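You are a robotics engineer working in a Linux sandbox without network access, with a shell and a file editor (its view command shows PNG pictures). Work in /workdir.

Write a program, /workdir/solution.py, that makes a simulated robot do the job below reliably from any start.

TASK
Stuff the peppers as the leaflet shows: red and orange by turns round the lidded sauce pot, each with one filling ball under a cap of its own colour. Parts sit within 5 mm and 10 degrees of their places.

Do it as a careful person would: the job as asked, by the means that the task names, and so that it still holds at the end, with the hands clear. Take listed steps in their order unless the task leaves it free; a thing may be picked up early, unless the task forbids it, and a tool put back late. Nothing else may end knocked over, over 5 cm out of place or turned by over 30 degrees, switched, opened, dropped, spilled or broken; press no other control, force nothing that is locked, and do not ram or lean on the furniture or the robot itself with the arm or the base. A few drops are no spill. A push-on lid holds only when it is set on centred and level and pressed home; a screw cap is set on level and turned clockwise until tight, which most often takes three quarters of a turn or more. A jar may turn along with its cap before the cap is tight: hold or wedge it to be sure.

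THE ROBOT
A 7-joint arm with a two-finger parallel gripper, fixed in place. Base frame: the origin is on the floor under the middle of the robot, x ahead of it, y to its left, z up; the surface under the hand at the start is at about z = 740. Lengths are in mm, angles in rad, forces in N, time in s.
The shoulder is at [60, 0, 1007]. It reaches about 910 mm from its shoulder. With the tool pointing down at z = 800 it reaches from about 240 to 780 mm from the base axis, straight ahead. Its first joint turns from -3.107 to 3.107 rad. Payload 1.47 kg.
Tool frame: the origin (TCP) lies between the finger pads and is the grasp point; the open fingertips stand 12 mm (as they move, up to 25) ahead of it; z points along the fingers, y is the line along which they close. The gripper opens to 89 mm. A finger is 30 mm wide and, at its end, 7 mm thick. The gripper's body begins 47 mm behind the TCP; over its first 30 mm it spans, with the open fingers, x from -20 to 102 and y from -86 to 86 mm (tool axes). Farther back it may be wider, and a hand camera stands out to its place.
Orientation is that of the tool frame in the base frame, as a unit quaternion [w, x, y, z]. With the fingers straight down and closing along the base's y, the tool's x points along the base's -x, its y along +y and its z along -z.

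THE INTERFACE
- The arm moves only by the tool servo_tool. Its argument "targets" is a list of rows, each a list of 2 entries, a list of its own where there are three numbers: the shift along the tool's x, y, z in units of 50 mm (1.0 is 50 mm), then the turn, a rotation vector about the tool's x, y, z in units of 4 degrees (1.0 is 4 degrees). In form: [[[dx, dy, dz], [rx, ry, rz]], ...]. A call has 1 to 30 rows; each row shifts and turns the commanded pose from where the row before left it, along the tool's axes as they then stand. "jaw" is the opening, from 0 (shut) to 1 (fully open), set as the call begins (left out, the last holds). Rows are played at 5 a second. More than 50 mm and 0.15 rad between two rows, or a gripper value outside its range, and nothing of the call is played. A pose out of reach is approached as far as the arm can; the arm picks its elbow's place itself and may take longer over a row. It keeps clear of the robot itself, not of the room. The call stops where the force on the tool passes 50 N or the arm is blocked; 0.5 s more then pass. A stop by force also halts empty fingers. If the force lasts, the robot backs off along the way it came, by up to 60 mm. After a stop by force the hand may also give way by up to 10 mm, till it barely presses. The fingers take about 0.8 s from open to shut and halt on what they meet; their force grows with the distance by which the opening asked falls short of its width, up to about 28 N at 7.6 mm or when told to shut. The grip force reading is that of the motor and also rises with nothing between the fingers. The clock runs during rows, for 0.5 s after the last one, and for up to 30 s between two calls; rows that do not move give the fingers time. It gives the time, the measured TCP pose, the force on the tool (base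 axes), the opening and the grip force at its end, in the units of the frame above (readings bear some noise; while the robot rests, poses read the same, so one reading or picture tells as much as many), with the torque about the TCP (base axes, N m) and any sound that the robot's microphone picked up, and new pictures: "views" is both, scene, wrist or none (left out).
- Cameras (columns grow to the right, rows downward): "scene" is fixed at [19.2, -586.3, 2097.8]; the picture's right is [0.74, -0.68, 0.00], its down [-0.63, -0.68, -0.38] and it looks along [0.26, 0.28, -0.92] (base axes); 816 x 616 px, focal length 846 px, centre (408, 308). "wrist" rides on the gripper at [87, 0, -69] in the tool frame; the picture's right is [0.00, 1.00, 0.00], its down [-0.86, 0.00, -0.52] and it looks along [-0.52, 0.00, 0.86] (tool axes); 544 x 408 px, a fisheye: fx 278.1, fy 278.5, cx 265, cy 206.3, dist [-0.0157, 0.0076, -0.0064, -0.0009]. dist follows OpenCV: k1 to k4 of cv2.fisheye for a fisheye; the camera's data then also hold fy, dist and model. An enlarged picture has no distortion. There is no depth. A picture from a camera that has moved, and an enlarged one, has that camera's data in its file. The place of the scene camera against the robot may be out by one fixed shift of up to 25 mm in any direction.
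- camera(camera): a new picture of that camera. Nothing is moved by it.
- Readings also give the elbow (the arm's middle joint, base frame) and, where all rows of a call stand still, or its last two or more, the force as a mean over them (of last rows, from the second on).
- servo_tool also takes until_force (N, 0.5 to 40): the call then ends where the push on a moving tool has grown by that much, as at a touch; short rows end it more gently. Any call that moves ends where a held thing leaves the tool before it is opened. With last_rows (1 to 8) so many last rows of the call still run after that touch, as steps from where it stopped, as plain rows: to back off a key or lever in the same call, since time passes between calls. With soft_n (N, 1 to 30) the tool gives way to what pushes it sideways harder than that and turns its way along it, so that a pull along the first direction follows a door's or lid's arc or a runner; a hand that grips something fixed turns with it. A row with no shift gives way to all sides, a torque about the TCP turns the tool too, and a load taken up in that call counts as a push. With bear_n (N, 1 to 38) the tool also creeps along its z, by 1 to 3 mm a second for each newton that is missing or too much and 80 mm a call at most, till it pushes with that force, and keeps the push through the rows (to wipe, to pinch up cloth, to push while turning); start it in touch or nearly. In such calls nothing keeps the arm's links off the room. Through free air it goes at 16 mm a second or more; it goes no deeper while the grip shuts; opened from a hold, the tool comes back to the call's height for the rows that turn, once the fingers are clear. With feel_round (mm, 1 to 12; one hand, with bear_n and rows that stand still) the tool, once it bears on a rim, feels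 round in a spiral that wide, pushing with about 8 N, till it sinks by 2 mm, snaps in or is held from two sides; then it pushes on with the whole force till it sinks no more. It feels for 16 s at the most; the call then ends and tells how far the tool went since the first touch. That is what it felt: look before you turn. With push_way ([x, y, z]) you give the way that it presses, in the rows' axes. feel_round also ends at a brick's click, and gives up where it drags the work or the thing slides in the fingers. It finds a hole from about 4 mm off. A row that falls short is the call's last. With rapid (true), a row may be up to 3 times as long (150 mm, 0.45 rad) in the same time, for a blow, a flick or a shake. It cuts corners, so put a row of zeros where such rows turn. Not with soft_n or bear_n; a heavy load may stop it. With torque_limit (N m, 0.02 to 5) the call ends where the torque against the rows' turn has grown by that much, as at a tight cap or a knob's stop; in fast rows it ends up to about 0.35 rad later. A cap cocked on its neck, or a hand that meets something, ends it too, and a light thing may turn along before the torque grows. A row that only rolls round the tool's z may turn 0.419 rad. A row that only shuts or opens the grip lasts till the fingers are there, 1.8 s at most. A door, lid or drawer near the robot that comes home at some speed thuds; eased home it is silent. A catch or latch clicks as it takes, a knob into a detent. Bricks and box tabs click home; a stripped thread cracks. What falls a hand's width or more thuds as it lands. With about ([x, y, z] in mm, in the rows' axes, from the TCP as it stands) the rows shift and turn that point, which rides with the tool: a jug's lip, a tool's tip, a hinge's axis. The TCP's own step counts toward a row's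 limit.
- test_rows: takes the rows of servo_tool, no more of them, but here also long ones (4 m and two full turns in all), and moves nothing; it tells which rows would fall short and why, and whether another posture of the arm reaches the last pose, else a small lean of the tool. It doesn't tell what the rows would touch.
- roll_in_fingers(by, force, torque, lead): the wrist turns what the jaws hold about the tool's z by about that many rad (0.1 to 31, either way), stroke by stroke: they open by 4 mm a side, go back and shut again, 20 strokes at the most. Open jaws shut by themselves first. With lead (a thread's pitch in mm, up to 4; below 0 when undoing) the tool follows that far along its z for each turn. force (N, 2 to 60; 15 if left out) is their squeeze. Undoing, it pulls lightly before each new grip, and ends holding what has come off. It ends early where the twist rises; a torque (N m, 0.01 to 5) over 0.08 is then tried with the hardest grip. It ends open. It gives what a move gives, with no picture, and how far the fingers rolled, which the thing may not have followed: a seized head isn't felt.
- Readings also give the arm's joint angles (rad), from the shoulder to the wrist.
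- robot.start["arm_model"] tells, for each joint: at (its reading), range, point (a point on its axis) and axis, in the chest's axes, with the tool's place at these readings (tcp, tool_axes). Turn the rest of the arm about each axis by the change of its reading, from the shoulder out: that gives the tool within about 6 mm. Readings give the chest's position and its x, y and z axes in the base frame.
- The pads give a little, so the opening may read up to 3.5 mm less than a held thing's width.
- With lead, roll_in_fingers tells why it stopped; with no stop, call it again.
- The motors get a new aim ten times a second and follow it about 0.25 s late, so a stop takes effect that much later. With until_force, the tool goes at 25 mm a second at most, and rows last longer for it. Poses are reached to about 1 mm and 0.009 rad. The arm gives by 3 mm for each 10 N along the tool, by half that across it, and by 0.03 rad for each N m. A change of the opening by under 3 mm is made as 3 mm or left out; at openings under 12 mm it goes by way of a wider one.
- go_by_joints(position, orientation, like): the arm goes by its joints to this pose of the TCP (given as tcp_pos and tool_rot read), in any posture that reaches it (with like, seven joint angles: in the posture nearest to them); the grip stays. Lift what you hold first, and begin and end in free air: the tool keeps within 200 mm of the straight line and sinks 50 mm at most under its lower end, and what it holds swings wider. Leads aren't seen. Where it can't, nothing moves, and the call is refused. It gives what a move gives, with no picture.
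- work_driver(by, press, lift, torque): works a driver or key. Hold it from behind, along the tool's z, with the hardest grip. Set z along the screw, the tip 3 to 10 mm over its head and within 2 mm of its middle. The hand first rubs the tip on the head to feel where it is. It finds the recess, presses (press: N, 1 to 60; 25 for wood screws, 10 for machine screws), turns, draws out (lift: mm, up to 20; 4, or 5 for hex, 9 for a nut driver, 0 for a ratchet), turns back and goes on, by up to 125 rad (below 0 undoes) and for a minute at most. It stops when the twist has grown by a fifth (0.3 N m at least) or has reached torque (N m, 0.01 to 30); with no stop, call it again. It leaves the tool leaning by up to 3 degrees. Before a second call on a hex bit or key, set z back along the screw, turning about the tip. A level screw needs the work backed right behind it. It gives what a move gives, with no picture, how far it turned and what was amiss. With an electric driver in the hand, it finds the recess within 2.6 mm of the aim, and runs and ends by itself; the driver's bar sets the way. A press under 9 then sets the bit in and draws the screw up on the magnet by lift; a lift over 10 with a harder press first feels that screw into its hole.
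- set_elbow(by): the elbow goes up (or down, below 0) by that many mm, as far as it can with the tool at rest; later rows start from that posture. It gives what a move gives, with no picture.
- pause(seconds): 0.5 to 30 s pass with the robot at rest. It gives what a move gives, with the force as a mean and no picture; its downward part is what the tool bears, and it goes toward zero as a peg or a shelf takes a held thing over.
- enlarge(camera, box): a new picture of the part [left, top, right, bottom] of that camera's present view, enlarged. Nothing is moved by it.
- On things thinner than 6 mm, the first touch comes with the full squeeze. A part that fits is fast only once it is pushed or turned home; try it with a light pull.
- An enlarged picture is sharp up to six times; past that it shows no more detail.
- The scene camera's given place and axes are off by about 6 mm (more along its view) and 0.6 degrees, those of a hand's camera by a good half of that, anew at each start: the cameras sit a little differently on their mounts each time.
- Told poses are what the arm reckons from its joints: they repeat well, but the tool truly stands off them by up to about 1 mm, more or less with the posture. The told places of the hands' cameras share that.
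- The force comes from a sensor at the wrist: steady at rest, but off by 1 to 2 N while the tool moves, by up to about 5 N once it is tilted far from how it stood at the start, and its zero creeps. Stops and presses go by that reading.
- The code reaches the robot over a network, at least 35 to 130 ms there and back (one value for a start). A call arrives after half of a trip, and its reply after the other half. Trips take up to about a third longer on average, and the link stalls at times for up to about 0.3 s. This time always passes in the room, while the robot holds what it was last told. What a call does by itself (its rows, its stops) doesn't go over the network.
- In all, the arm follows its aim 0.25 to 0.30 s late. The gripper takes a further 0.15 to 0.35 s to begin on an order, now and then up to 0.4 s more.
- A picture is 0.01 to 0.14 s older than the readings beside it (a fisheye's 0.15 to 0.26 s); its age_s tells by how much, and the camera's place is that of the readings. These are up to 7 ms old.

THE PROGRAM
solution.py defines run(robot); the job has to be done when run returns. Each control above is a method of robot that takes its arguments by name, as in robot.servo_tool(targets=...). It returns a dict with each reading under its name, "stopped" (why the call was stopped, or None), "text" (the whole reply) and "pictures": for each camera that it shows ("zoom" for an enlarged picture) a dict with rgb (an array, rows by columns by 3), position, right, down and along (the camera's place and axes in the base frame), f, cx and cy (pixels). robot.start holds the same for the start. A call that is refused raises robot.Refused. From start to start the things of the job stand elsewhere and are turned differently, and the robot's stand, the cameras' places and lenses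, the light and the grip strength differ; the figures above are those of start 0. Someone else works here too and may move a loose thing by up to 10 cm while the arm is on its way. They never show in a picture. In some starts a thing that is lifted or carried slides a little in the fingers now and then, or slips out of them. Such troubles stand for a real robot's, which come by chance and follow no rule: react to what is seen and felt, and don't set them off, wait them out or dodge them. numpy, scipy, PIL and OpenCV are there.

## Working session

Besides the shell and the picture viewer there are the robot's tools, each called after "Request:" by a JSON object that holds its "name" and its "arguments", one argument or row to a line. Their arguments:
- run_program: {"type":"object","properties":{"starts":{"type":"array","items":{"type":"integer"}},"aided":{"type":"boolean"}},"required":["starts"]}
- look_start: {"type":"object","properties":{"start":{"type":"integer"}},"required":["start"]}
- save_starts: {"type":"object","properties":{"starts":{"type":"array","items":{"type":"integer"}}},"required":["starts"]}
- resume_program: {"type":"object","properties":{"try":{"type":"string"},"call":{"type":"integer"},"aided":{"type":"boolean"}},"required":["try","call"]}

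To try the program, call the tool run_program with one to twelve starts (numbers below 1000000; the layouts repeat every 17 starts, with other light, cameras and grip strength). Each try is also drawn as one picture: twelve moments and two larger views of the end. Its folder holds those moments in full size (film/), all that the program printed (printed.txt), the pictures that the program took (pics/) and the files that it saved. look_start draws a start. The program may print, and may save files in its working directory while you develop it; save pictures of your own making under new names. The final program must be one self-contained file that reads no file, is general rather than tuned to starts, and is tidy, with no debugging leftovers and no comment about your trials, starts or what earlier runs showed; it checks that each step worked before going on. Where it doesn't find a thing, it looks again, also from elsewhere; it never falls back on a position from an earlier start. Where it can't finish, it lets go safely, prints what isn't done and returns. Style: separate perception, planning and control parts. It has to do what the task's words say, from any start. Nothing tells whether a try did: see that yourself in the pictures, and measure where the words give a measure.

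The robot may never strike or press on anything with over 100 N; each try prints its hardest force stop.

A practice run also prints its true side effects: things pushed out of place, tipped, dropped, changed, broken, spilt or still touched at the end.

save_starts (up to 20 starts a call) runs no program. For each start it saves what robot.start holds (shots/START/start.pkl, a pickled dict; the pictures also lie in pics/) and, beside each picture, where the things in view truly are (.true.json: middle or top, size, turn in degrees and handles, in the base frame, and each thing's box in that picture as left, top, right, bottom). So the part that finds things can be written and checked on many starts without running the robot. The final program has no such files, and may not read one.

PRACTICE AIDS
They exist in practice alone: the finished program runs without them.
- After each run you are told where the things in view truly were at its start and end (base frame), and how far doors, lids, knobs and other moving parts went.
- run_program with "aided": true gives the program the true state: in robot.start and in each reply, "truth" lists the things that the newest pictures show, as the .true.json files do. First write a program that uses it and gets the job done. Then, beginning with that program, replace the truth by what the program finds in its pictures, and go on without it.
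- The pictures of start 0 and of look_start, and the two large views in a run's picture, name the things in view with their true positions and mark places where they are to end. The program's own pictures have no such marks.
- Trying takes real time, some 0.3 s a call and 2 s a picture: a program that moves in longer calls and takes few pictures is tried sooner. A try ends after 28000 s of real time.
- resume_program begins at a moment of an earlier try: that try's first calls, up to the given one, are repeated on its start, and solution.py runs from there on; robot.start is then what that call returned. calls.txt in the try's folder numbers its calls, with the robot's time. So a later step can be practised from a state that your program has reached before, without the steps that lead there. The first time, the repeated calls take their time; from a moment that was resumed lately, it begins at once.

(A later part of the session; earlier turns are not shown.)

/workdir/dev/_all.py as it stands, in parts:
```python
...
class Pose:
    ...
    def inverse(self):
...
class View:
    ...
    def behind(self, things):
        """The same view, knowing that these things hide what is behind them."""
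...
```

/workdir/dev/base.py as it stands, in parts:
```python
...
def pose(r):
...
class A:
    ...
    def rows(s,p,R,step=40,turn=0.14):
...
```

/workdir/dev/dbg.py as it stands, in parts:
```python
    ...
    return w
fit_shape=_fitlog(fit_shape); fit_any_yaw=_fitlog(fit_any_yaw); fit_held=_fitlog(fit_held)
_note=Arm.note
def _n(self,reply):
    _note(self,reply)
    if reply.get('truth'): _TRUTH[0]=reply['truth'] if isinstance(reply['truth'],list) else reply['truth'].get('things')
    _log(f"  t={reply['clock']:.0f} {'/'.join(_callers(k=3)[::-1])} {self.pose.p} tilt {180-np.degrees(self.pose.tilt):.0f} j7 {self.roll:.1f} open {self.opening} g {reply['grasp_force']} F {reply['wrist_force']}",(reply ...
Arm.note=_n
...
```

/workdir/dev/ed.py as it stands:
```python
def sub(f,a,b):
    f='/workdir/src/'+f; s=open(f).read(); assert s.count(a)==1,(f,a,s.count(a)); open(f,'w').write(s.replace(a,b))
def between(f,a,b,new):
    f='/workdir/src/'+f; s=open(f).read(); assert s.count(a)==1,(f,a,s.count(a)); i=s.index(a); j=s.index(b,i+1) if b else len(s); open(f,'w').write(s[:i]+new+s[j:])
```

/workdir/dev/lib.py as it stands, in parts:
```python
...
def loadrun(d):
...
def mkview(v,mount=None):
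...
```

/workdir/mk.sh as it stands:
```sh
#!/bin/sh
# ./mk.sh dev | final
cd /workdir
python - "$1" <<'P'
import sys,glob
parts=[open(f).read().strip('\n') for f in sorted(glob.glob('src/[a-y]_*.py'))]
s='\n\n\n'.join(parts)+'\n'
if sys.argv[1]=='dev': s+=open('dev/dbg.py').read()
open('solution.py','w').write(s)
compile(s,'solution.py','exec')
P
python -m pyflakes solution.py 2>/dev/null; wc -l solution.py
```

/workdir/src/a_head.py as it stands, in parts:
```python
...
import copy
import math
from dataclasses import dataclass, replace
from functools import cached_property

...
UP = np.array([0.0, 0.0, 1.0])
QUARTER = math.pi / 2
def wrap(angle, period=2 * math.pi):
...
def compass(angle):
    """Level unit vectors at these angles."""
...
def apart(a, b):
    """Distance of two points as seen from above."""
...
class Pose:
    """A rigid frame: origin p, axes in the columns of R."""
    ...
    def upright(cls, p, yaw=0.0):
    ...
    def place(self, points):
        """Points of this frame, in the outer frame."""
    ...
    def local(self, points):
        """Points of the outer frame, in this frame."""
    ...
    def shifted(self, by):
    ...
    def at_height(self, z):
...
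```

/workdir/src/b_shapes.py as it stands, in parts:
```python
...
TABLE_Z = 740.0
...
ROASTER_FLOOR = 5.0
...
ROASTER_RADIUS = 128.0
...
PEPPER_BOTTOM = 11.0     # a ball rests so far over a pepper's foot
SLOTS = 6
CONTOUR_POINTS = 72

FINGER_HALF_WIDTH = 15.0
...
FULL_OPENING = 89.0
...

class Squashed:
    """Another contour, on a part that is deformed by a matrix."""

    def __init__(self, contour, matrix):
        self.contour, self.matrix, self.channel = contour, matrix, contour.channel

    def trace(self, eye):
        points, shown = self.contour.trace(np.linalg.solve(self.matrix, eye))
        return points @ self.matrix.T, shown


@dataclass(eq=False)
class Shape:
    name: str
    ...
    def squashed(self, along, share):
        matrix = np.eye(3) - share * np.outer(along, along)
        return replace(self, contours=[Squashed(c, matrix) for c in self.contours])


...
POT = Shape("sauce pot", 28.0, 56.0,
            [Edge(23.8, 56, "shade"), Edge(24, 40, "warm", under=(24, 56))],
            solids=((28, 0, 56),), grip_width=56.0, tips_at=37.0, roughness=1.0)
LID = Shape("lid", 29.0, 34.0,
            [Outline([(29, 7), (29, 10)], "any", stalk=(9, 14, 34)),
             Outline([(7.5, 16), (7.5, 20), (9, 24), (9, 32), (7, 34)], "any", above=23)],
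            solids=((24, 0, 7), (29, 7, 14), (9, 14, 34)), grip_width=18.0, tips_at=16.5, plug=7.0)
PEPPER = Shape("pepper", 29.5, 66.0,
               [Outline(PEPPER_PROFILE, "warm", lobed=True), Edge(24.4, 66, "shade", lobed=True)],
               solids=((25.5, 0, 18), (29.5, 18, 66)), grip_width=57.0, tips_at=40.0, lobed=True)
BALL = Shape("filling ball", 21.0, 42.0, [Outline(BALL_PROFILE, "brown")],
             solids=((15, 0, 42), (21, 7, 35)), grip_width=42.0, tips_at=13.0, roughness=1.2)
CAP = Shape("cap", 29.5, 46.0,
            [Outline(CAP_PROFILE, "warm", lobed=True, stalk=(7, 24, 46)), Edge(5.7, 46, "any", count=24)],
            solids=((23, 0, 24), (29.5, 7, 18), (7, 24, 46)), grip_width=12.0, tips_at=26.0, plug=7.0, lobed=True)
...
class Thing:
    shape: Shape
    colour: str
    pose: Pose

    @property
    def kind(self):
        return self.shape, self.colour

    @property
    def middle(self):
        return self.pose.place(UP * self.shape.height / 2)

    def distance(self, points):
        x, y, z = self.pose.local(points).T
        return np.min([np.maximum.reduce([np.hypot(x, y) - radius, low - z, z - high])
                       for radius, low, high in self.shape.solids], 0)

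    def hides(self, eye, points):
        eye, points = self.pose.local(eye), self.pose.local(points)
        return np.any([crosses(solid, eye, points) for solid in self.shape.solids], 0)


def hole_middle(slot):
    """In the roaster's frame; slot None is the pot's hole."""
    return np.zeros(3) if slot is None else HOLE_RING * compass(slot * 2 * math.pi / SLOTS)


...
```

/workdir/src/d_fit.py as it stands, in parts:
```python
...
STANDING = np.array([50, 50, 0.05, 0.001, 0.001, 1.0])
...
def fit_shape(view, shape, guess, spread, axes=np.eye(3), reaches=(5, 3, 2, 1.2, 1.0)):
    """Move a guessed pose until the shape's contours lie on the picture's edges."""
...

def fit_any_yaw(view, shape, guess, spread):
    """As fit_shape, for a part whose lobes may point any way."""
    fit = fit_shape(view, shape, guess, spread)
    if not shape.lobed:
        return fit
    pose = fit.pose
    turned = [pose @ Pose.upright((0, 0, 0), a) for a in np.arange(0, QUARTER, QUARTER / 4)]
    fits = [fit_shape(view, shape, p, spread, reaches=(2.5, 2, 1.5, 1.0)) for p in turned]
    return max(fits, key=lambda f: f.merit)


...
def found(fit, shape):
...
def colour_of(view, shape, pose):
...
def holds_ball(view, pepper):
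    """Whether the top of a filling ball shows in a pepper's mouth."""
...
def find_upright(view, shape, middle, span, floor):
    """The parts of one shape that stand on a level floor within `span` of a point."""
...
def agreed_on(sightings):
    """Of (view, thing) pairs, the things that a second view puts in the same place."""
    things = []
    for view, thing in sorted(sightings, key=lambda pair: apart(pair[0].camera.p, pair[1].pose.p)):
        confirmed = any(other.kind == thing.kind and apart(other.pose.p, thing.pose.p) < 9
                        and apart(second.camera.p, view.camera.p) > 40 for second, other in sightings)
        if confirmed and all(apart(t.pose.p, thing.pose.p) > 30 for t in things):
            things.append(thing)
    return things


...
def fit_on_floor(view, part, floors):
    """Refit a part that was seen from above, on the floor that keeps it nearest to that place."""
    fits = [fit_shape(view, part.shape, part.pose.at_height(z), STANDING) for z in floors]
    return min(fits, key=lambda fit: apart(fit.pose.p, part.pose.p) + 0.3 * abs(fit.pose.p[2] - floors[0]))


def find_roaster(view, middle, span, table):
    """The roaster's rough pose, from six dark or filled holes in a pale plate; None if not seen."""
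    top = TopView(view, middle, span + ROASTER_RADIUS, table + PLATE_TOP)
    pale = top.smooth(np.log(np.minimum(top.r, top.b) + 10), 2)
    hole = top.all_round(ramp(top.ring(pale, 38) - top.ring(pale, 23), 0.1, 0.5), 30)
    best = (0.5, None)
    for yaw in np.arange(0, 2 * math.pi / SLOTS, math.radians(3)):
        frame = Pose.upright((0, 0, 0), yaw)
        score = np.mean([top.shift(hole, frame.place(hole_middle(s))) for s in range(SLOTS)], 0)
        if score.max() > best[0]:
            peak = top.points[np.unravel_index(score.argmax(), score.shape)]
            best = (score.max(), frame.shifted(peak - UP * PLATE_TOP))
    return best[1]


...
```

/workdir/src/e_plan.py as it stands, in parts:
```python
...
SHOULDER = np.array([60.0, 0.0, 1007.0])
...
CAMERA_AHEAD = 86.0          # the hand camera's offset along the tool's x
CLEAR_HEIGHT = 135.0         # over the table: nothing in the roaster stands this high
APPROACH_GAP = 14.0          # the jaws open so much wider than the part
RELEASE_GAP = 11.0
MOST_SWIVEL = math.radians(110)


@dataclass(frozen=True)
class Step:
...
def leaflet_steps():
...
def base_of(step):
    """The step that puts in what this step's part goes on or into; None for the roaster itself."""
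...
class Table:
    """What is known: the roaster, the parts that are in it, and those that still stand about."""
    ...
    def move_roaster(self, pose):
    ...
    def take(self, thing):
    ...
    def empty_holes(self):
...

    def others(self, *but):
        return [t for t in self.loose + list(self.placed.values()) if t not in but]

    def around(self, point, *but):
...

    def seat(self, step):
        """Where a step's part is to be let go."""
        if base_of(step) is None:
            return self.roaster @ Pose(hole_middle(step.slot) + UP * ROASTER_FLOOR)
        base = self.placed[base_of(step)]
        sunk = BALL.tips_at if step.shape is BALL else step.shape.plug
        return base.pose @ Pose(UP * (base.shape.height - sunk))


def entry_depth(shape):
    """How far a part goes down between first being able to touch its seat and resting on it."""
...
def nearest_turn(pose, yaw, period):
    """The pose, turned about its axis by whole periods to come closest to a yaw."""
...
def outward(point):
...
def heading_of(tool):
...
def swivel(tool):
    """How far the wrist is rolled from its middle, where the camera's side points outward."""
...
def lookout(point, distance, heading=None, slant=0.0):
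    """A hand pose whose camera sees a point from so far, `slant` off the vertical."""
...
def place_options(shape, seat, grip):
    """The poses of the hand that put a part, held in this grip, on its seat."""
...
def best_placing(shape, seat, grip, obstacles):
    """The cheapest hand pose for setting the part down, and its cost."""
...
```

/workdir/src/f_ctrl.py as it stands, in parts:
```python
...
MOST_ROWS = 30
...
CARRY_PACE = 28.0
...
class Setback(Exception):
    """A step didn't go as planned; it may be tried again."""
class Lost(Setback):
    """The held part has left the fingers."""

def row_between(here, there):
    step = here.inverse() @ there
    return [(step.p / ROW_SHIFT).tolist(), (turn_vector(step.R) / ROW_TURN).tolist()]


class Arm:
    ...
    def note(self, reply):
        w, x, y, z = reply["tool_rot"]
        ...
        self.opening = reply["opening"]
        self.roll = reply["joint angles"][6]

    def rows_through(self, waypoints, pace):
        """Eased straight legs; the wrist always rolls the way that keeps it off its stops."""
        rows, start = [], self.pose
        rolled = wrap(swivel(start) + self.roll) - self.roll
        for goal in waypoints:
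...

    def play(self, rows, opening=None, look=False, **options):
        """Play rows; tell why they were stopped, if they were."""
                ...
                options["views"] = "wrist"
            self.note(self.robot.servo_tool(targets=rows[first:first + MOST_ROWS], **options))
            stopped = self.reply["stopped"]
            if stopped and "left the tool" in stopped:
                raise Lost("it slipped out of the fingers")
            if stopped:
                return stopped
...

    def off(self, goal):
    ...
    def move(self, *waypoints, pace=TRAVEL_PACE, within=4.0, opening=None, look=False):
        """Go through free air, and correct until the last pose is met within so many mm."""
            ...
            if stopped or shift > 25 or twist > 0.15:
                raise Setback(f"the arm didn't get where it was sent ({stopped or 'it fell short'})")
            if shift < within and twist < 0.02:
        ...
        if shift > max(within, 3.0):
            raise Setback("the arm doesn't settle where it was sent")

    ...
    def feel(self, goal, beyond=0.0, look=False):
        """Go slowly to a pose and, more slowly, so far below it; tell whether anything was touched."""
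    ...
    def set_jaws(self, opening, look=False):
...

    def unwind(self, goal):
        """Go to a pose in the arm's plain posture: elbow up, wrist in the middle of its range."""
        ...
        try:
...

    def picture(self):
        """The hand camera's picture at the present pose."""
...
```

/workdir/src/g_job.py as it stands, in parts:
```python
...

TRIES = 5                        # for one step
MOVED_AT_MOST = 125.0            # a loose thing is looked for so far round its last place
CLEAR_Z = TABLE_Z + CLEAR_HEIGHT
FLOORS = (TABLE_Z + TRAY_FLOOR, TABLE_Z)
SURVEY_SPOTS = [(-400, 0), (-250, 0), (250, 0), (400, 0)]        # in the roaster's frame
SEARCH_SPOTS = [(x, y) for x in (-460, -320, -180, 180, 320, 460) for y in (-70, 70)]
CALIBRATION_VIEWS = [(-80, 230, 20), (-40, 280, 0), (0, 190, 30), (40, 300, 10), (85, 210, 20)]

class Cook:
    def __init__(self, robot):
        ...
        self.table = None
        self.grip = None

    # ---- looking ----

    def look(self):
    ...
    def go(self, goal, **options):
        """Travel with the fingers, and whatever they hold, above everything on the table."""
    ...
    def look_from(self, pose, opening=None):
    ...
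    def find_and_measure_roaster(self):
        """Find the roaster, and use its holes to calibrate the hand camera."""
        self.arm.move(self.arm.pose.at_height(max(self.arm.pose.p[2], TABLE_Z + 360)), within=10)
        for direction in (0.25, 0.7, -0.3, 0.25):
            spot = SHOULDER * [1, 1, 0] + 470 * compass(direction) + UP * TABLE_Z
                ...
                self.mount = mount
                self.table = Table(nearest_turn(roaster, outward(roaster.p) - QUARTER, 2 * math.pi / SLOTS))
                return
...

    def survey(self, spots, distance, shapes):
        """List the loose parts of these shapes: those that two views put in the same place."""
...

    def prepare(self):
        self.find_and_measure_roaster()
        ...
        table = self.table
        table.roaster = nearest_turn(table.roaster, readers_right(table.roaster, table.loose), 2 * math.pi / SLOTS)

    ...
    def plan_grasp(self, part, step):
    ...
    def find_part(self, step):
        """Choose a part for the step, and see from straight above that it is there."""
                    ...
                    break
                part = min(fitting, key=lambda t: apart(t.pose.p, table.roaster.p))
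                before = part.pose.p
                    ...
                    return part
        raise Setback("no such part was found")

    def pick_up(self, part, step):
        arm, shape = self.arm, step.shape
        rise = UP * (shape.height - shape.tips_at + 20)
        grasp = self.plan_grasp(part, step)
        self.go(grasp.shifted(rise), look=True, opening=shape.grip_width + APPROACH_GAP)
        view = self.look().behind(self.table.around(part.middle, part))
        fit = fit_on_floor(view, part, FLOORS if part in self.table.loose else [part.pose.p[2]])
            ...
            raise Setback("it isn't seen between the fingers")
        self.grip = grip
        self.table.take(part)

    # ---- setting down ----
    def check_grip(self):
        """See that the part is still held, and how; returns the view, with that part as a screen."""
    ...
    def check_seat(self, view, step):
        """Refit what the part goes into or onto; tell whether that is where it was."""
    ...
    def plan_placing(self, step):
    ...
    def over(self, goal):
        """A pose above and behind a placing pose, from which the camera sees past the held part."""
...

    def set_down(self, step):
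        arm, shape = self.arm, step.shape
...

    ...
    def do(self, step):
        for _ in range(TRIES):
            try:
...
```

```bash
cd /workdir && cp -r src /tmp/src_bak1 && python - <<'P'
exec(open('dev/ed.py').read())
sub('b_shapes.py','''    pose: Pose

    @property
    def kind(self):''','''    pose: Pose
    misses: int = 0              # failed tries to pick it up

    @property
    def kind(self):''')
sub('d_fit.py','and apart(second.camera.p, view.camera.p) > 40 for second, other in sightings)',
 'and np.linalg.norm(second.camera.p - view.camera.p) > 40 for second, other in sightings)')
sub('d_fit.py','''    fits = [fit_shape(view, part.shape, part.pose.at_height(z), STANDING) for z in floors]
''','''    fits = [refit(view, part.shape, part.pose.at_height(z), STANDING) for z in floors]
''')
sub('d_fit.py','''def fit_any_yaw(view''','''def refit(view, shape, guess, spread):
    """As fit_shape, for a guess that may be good already and is then not to be led astray."""
    fits = [fit_shape(view, shape, guess, spread), fit_shape(view, shape, guess, spread, reaches=(2.5, 1.5, 1.0))]
    return max(fits, key=lambda f: f.merit)


def fit_any_yaw(view''')
sub('e_plan.py','''    def seat(self, step):
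        """Where a step's part is to be let go."""
        if base_of(step) is None:
            return self.roaster @ Pose(hole_middle(step.slot) + UP * ROASTER_FLOOR)
        base = self.placed[base_of(step)]
        sunk = BALL.tips_at if step.shape is BALL else step.shape.plug
        return base.pose @ Pose(UP * (base.shape.height - sunk))
''','''    def beside_roaster(self, point):
        """Whether a point is on the part of the table where things stand about, short of the leaflet."""
        x, y, _ = self.roaster.local(point)
        return math.hypot(x, y) > ROASTER_RADIUS and abs(x) < 650 and -280 < y < 230

    def twist(self, pose):
        """How far a lobed part is turned from the roaster's axes."""
        return wrap(pose.yaw - self.roaster.yaw, QUARTER)

    def seat(self, step):
        """Where a step's part is to be let go. A cap shares what twist its pepper has."""
        if base_of(step) is None:
            return self.roaster @ Pose(hole_middle(step.slot) + UP * ROASTER_FLOOR)
        base = self.placed[base_of(step)]
        sunk = BALL.tips_at if step.shape is BALL else step.shape.plug
        return base.pose @ Pose.upright(UP * (base.shape.height - sunk), -self.twist(base.pose) / 2)

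    def sits_true(self, step, pose):
        """Whether a part at this pose is well within the leaflet's tolerance."""
        seat = self.seat(step)
        twist = abs(wrap(pose.yaw - seat.yaw, QUARTER)) if step.shape.lobed else 0.0
        return apart(pose.p, seat.p) < MOST_OFFSET and twist < MOST_TWIST
''')
sub('e_plan.py','MOST_SWIVEL = math.radians(110)\n','MOST_SWIVEL = math.radians(110)\nMOST_OFFSET = 4.0            # of a placed part\nMOST_TWIST = math.radians(5)\n')
sub('f_ctrl.py','''def row_between''','''class Stuck(Setback):
    """The arm didn't get where it was sent."""


def row_between''')
sub('f_ctrl.py','''        self.roll = reply["joint angles"][6]
''','''        self.joints = reply["joint angles"]

    def call(self, control, **arguments):
        """Use one of the robot's controls; tell why it was stopped, if it was."""
        try:
            self.note(getattr(self.robot, control)(**arguments))
        except self.robot.Refused as refusal:
            raise Stuck(f"a move was refused ({refusal})")
        stopped = self.reply["stopped"]
        if stopped and "left the tool" in stopped:
            raise Lost("it slipped out of the fingers")
        return stopped
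''')
sub('f_ctrl.py','rolled = wrap(swivel(start) + self.roll) - self.roll','rolled = wrap(swivel(start) + self.joints[6]) - self.joints[6]')
sub('f_ctrl.py','''            self.note(self.robot.servo_tool(targets=rows[first:first + MOST_ROWS], **options))
            stopped = self.reply["stopped"]
            if stopped and "left the tool" in stopped:
                raise Lost("it slipped out of the fingers")
''','''            stopped = self.call("servo_tool", targets=rows[first:first + MOST_ROWS], **options)
''')
sub('f_ctrl.py','''raise Setback(f"the arm didn't get''','''raise Stuck(f"the arm didn't get''')
sub('f_ctrl.py','''raise Setback("the arm doesn't settle''','''raise Stuck("the arm doesn't settle''')
between('f_ctrl.py','    def unwind(self, goal):','    def picture(self):','''    @property
    def wound_up(self):
        """Whether the first joint has drifted so far that it may run into its stop."""
        return abs(self.joints[0] - outward(self.pose.p)) > 1.2

    def unwind(self, goal):
        """Rise as far as possible, and go to a high pose with the elbow up and the wrist unrolled."""
        lifted = self.pose.at_height(max(self.pose.p[2], CLEAR_Z + 40))
        drawn_in = -max(0.0, apart(lifted.p, SHOULDER) - 480) * compass(outward(lifted.p))
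        self.play(self.rows_through([lifted, lifted.at_height(goal.p[2]).shifted(drawn_in)], CARRY_PACE))
        if self.pose.p[2] < CLEAR_Z:
            raise Stuck("the arm can't rise")
        x, y, z, w = Rotation.from_matrix(goal.R).as_quat()
        like = [outward(goal.p), 0.0, 0.0, 1.8, 0.0, 1.2, -swivel(goal)]
        with suppress(Stuck):
            self.call("go_by_joints", position=goal.p.tolist(), orientation=[w, x, y, z], like=like)
        if max(np.array(self.off(goal)) / [4.0, 0.02]) > 1:
            self.move(goal)

''')
sub('a_head.py','import math\n','import math\nfrom contextlib import suppress\n')
sub('e_plan.py','CLEAR_HEIGHT = 135.0         # over the table: nothing in the roaster stands this high','CLEAR_Z = TABLE_Z + 135.0    # nothing in the roaster stands this high')
sub('g_job.py','CLEAR_Z = TABLE_Z + CLEAR_HEIGHT\n','')
sub('g_job.py','''        self.arm.move(self.arm.pose.at_height(max(self.arm.pose.p[2], TABLE_Z + 360)), within=10)
''','')
sub('g_job.py','''        self.grip = None

    # ---- looking''','''        self.grip = None
        self.origin = None       # where the part of the present step stood

    # ---- looking''')
between('g_job.py','    def survey(self','    def prepare(self)','''    def find_roaster_again(self):
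        """Look for the roaster round its last place, in case it was moved."""
        table = self.table
        view = self.look_from(lookout(table.roaster.p, 400))
        if self.grip:
            view = view.behind([Thing(self.grip.part.shape, "", view.tool @ self.grip.pose)])
        roaster = find_roaster(view, table.roaster.p, MOVED_AT_MOST, TABLE_Z)
        if roaster is not None:
            table.move_roaster(refit_roaster(view, table, nearest_turn(roaster, table.roaster.yaw, SLOT_ANGLE)))

    def sightings(self, spot, distance, span, shapes):
        view = self.look_from(lookout(spot, distance, slant=0.1), FULL_OPENING)
        return [(view, thing) for shape in shapes for thing in find_upright(view, shape, spot, span, FLOORS[0])
                if self.table.beside_roaster(thing.pose.p)]

    def survey(self, spots, distance, shapes):
        """List the loose parts of these shapes: those that two views put in the same place."""
        table, seen = self.table, []
        for x, y in spots:
            seen += self.sightings(table.roaster.place([x, y, 0]), distance, 280, shapes)
        for _, thing in list(seen):
            if all(apart(thing.pose.p, sure.pose.p) > 30 for sure in agreed_on(seen)):
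                seen += self.sightings(thing.pose.p, distance - 55, 20, [thing.shape])
        table.loose = [t for t in table.loose if t.shape not in shapes] + agreed_on(seen)

''')
sub('g_job.py','part = min(fitting, key=lambda t: apart(t.pose.p, table.roaster.p))','part = min(fitting, key=lambda t: (t.misses // 2, apart(t.pose.p, table.roaster.p)))')
sub('g_job.py','''        rise = UP * (shape.height - shape.tips_at + 20)
        grasp = self.plan_grasp(part, step)
''','''        rise = UP * (shape.height - shape.tips_at + 20)
        part.misses += 1
        grasp = self.plan_grasp(part, step)
''')
sub('g_job.py','''        self.grip = grip
        self.table.take(part)
''','''        if part in self.table.loose:
            self.origin = part.pose
        self.grip, part.misses = grip, 0
        self.table.take(part)
''')
between('g_job.py','    def set_down(self, step):',None,'''    def let_go(self, pose):
        """Open the fingers round the held part, which now stands at this pose, and draw them off."""
        part, self.grip = self.grip.part, None
        part.pose = pose
        self.arm.set_jaws(part.shape.grip_width + RELEASE_GAP)
        self.arm.move(self.arm.pose.shifted(UP * (part.shape.height - part.shape.tips_at + 10)))

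    def set_down(self, step):
        arm, shape = self.arm, step.shape
        self.go(self.over(self.plan_placing(step)), look=True)
        if not self.check_seat(self.check_grip(), step):
            self.find_roaster_again()
            self.go(self.over(self.plan_placing(step)), look=True)
            if not self.check_seat(self.check_grip(), step):
                raise Setback("its seat isn't seen")
        rise = UP * (entry_depth(shape) + 9)
        for _ in range(3):
            self.go(self.plan_placing(step).shifted(rise), look=True)
            self.check_seat(self.check_grip(), step)
            seat = self.table.seat(step)
            goal = min(place_options(shape, seat, self.grip.pose), key=lambda pose: arm.off(pose)[1])
            if apart(arm.pose.p, goal.p) > 1.0:
                arm.move(goal.shifted(rise), pace=10, within=1.5)
            if arm.feel(goal, beyond=10) and arm.pose.p[2] - goal.p[2] < SEATED_WITHIN[shape]:
                self.table.placed[step] = self.grip.part
                return self.let_go(seat)
            arm.move(arm.pose.at_height(goal.p[2] + rise[2]), pace=10)
        raise Setback("it doesn't go into its seat")

    def put_back(self):
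        """Set the held part down where it stood."""
        part, table = self.grip.part, self.table
        goal, _ = best_placing(part.shape, self.origin, self.grip.pose, table.around(self.origin.p))
        self.go(goal.shifted(UP * 75))
        self.arm.feel(goal, beyond=25)
        table.loose.append(part)
        self.let_go((self.arm.pose @ self.grip.pose).at_height(self.origin.p[2]))

    # ---- checking and recovering ----

    def seen_on_seat(self, view, step):
        """Whether a step's part shows on its seat; its pose is brought up to date."""
        table = self.table
        part, base = table.placed[step], table.placed.get(base_of(step))
        if step.shape is BALL:
            part.pose = base.pose @ Pose(UP * PEPPER_BOTTOM)
            return holds_ball(view, base.pose)
        inside = table.placed.get(Step(BALL, "", step.slot))
        view = view.behind(table.around(part.middle, part, base, inside))
        fit = fit_any_yaw(view, step.shape, table.seat(step), STANDING)
        if found(fit, step.shape):
            part.pose = fit.pose
        return found(fit, step.shape) and colour_of(view, step.shape, fit.pose) == step.colour

    def check_placed(self, step):
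        """See from straight above that the part is there; tell whether it sits true."""
        table = self.table
        foot, heading = table.seat(step).at_height(TABLE_Z).p, heading_of(self.arm.pose)
        for distance, towards in ((265, heading), (300, outward(foot) - 0.6), (240, outward(foot) + 0.6)):
            if self.seen_on_seat(self.look_from(lookout(foot, distance, towards)), step):
                return table.sits_true(step, table.placed[step].pose)
        del table.placed[step]
        raise Lost("it isn't on its seat")

    def recover(self, trouble, step):
        """After a setback, get to a state from which a step can begin: the hand empty and free."""
        if isinstance(trouble, Lost):
            self.grip = None
            below = Pose(self.arm.pose.at_height(FLOORS[0]).p)
            self.table.loose.append(Thing(step.shape, step.colour, below, misses=-2))
        if self.grip is None:
            self.arm.set_jaws(max(self.arm.opening, step.shape.grip_width + APPROACH_GAP))
        if isinstance(trouble, Stuck):
            self.straighten()
        if self.grip:
            self.put_back()

    def straighten(self):
        self.arm.unwind(lookout(self.table.roaster.p, 470))

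    def do(self, step):
        """Do one step, if need be again and again; tell whether its part then sits true."""
        trouble = None
        for tries_left in reversed(range(TRIES)):
            try:
                if trouble:
                    self.recover(trouble, step)
                elif self.arm.wound_up:
                    self.straighten()
                trouble = None
                self.pick_up(self.table.placed.get(step) or self.find_part(step), step)
                self.set_down(step)
                if self.check_placed(step):
                    return True
                print(f"{step}: it doesn't sit true")
            except Missing:
                raise
            except Setback as setback:
                trouble = setback
                print(f"{step}: {trouble}")
        if trouble and (self.grip or step not in self.table.placed):
            raise trouble
        return False

    def withdraw(self):
        """Set down anything that is still held, and take the hand out of the way."""
        for _ in range(2):
            with suppress(Setback):
                if self.grip:
                    self.put_back()
                self.arm.set_jaws(max(self.arm.opening, 30))
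                return self.look_from(lookout(self.table.roaster.p, 330))
            with suppress(Setback):
                self.straighten()
        return self.look()


def run(robot):
    cook, todo, doubtful = Cook(robot), leaflet_steps(), []
    try:
        cook.prepare()
        while todo:
            if not cook.do(todo[0]):
                doubtful.append(todo[0])
            todo.pop(0)
    except Setback as trouble:
        print(f"Stopped: {trouble}.")
    if cook.table:
        view = cook.withdraw()
        doubtful += [step for step in cook.table.placed
                     if step.shape in (LID, CAP) and step not in doubtful and not cook.seen_on_seat(view, step)]
    for steps, verdict in ((todo, "Not done"), (doubtful, "Not seen to sit true")):
        if steps:
            print(f"{verdict}: {'; '.join(map(str, steps))}.")
    if not todo and not doubtful:
        print("Done: the pot is lidded and the six peppers are stuffed and capped.")
''')
sub('g_job.py','for tries_left in reversed(range(TRIES)):','for _ in range(TRIES):')
sub('g_job.py','raise Setback("no such part was found")','raise Missing(f"no upright {step.colour} {step.shape.name} was found".replace("  ", " "))')
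sub('g_job.py','CALIBRATION_VIEWS =','SEATED_WITHIN = {POT: 8, LID: 4, PEPPER: 8, BALL: 12, CAP: 4}    # how early a part may touch down\nCALIBRATION_VIEWS =')
sub('g_job.py','TRIES = 5 ','TRIES = 7 ')
sub('f_ctrl.py','''class Stuck(Setback):''','''class Missing(Setback):
    """A part isn't to be found anywhere."""


class Stuck(Setback):''')
sub('b_shapes.py','SLOTS = 6\n','SLOTS = 6\nSLOT_ANGLE = 2 * math.pi / SLOTS\n')
sub('b_shapes.py','compass(slot * 2 * math.pi / SLOTS)','compass(slot * SLOT_ANGLE)')
sub('d_fit.py','np.arange(0, 2 * math.pi / SLOTS,','np.arange(0, SLOT_ANGLE,')
sub('g_job.py','outward(roaster.p) - QUARTER, 2 * math.pi / SLOTS','outward(roaster.p) - QUARTER, SLOT_ANGLE')
sub('g_job.py','table.loose), 2 * math.pi / SLOTS','table.loose), SLOT_ANGLE')
P
sed -i 's/j7 {self.roll:.1f}/j {np.round(self.joints,1)[[0,2,6]]}/' dev/dbg.py
sed -i 's/fit_shape=_fitlog(fit_shape);/fit_shape=_fitlog(fit_shape); refit=_fitlog(refit);/' dev/dbg.py
cat > /tmp/t22.py <<'P'
exec(open('/workdir/dev/lib.py').read())
# how well does find_roaster do on a partly or wholly filled roaster?
for d in sys.argv[1:]:
    V=loadrun(d); out=[]
    tr=[t for v in V for t in (v['truth'] or []) if t['name']=='pepper roaster'][0]
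    K=[k for k,v in enumerate(V) if 'set_down' in v['by'] and 'look_from' in v['by']]
    for k in K[::3]+[len(V)-1]:
        v=mkview(V[k]); r=find_roaster(v,np.array(tr['centre'])+[50,-40,0],125,TABLE_Z)
        out.append(None if r is None else (round(apart(r.p,tr['centre']),1),round(np.degrees(wrap(r.yaw-np.radians(tr['yaw']),SLOT_ANGLE)))))
    print(d,out)
P
python /tmp/t22.py runs/013_start[1-8]
```

```text
runs/013_start1 [(4.9, -1), (5.0, -1), (2.1, -4), (3.5, -1), (6.4, 2), (7.0, -1), (6.8, -1), (6.1, -1), (5.5, -1)]
runs/013_start2 [(5.3, 0), (2.8, -3), (5.1, 0), (2.2, -3), (5.0, 0), (5.1, 0), (9.2, 3), (4.5, 0)]
runs/013_start3 [(2.1, 0), (2.8, 0), (2.5, 0), (2.1, 0), (5.3, 3), (3.6, 0), (3.5, 0), (7.6, 0)]
runs/013_start4 [(4.0, 0), (4.0, 0), (1.1, -3), (4.9, 0), (3.6, 0), (4.3, 0), (5.4, 0), (3.5, 0)]
runs/013_start5 [(0.7, -1), (3.5, -1), (5.3, 2), (2.1, -1), (2.5, 2), (3.2, -1), (4.0, 2), (4.1, 2)]
runs/013_start6 [(4.3, -1), None, (4.0, -4), (3.6, 2), (4.3, -1), (4.0, 2), (7.6, 2), (3.5, -1)]
runs/013_start7 [(2.5, -3), (0.7, -3), (4.0, 0), (5.6, 0), (4.0, 0), (3.6, 0), (3.5, -3), (4.7, 0)]
runs/013_start8 [(2.1, -1), (3.5, -1), (4.0, -4), (2.8, -1), (6.1, 2), (2.5, -1), (6.1, 2), (2.8, -1)]
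```

```bash
cd /workdir && python - <<'P'
exec(open('dev/ed.py').read())
between('b_shapes.py','class Squashed:','@dataclass(eq=False)\nclass Shape','''class Mapped:
    """Another contour, on a part that is deformed or turned by a matrix and then shifted."""

    def __init__(self, contour, matrix, shift=0.0):
        self.contour, self.matrix, self.shift, self.channel = contour, matrix, shift, contour.channel

    def trace(self, eye):
        points, shown = self.contour.trace(np.linalg.solve(self.matrix, eye - self.shift))
        return points @ self.matrix.T + self.shift, shown


''')
sub('b_shapes.py','[Squashed(c, matrix)','[Mapped(c, matrix)')
sub('e_plan.py','''    def others(self''','''    def assembly(self):
        """The roaster and the topmost part in each of its holes, as one shape."""
        shape = self.empty_holes()
        for thing in {step.slot: t for step, t in self.placed.items() if step.shape is not BALL}.values():
            inside = self.roaster.inverse() @ thing.pose
            shape.contours += [Mapped(c, inside.R, inside.p) for c in thing.shape.contours]
        return shape

    def others(self''')
sub('g_job.py','''        if roaster is not None:
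            table.move_roaster(refit_roaster(view, table, nearest_turn(roaster, table.roaster.yaw, SLOT_ANGLE)))
''','''        if roaster is not None:
            roaster = nearest_turn(roaster, table.roaster.yaw, SLOT_ANGLE)
            fit = fit_shape(view, table.assembly(), roaster, STANDING, reaches=(10, 7, 5, 3, 2, 1.2))
            if fit.support > 0.4:
                table.move_roaster(fit.pose)
''')
P
cat > /tmp/t22.py <<'P'
exec(open('/workdir/dev/lib.py').read())
for d in sys.argv[1:]:
    V=loadrun(d); out=[]
    tr=[t for v in V for t in (v['truth'] or []) if t['name']=='pepper roaster'][0]
    K=[k for k,v in enumerate(V) if 'set_down' in v['by'] and 'look_from' in v['by']]
    steps=leaflet_steps(); names=[str(s) for s in steps]
    R=Pose.upright([*tr['centre'][:2],740],np.radians(tr['yaw']))
    for k in K[::3]+[len(V)-1]:
        tb=Table(R)
        for s in steps[:names.index(V[k]['step'])+1]: tb.placed[s]=Thing(s.shape,s.colour,tb.seat(s))
        v=mkview(V[k]); r=find_roaster(v,np.array(tr['centre'])+[50,-40,0],125,TABLE_Z)
        if r is None: out.append(None); continue
        f=fit_shape(v,tb.assembly(),nearest_turn(r,R.yaw,SLOT_ANGLE),STANDING,reaches=(10,7,5,3,2,1.2)); r=f.pose
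        out.append((round(apart(r.p,tr['centre']),1),round(np.degrees(wrap(r.yaw-np.radians(tr['yaw']),SLOT_ANGLE))),round(float(f.support),2)))
    print(d,out)
P
python /tmp/t22.py runs/013_start[1-8]; ./mk.sh dev
```

```text
runs/013_start1 [(0.9, 0, 0.75), (1.6, 0, 0.47), (0.4, -1, 0.51), (0.8, -1, 0.42), (0.6, -1, 0.47), (1.6, -1, 0.49), (0.7, -1, 0.45), (2.4, -1, 0.63), (2.6, -1, 0.52)]
runs/013_start2 [(1.5, 0, 0.97), (1.8, -1, 0.66), (1.1, 1, 0.68), (2.6, 0, 0.63), (2.6, 0, 0.61), (2.7, 0, 0.64), (2.6, 0, 0.51), (3.5, 0, 0.56)]
runs/013_start3 [(2.3, 1, 0.9), (1.5, 1, 0.74), (3.2, 1, 0.7), (1.7, 0, 0.57), (3.2, 1, 0.61), (1.9, 0, 0.52), (3.1, 0, 0.57), (2.9, 0, 0.5)]
runs/013_start4 [(0.9, 0, 0.99), (1.2, 0, 0.64), (1.4, -1, 0.67), (2.7, -1, 0.54), (1.9, -1, 0.53), (0.6, -1, 0.6), (1.1, 0, 0.42), (1.0, -1, 0.57)]
runs/013_start5 [(2.1, 0, 0.83), (2.3, 0, 0.55), (1.3, 0, 0.57), (2.3, 0, 0.48), (1.0, 1, 0.51), (2.4, 0, 0.49), (1.3, 0, 0.52), (2.0, 0, 0.5)]
runs/013_start6 [(0.8, 0, 0.95), None, (2.6, 0, 0.63), (0.5, 0, 0.59), (2.6, 0, 0.59), (0.7, 0, 0.54), (1.6, 0, 0.46), (0.8, 0, 0.51)]
runs/013_start7 [(2.7, 0, 0.9), (2.3, 0, 0.68), (3.2, 0, 0.66), (3.2, 0, 0.59), (3.3, 0, 0.52), (1.6, -1, 0.62), (2.6, -1, 0.57), (1.9, 0, 0.55)]
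runs/013_start8 [(0.9, 0, 0.98), (1.2, 0, 0.67), (0.3, 0, 0.67), (1.2, 0, 0.52), (0.7, 0, 0.54), (1.2, -1, 0.53), (1.0, 0, 0.57), (1.8, -1, 0.55)]
1597 solution.py
```

```bash
cd /workdir && sed -i 's/if fit.support > 0.4:/if fit.support > 0.33:/' src/g_job.py && ./mk.sh dev
```

```text
1597 solution.py
```

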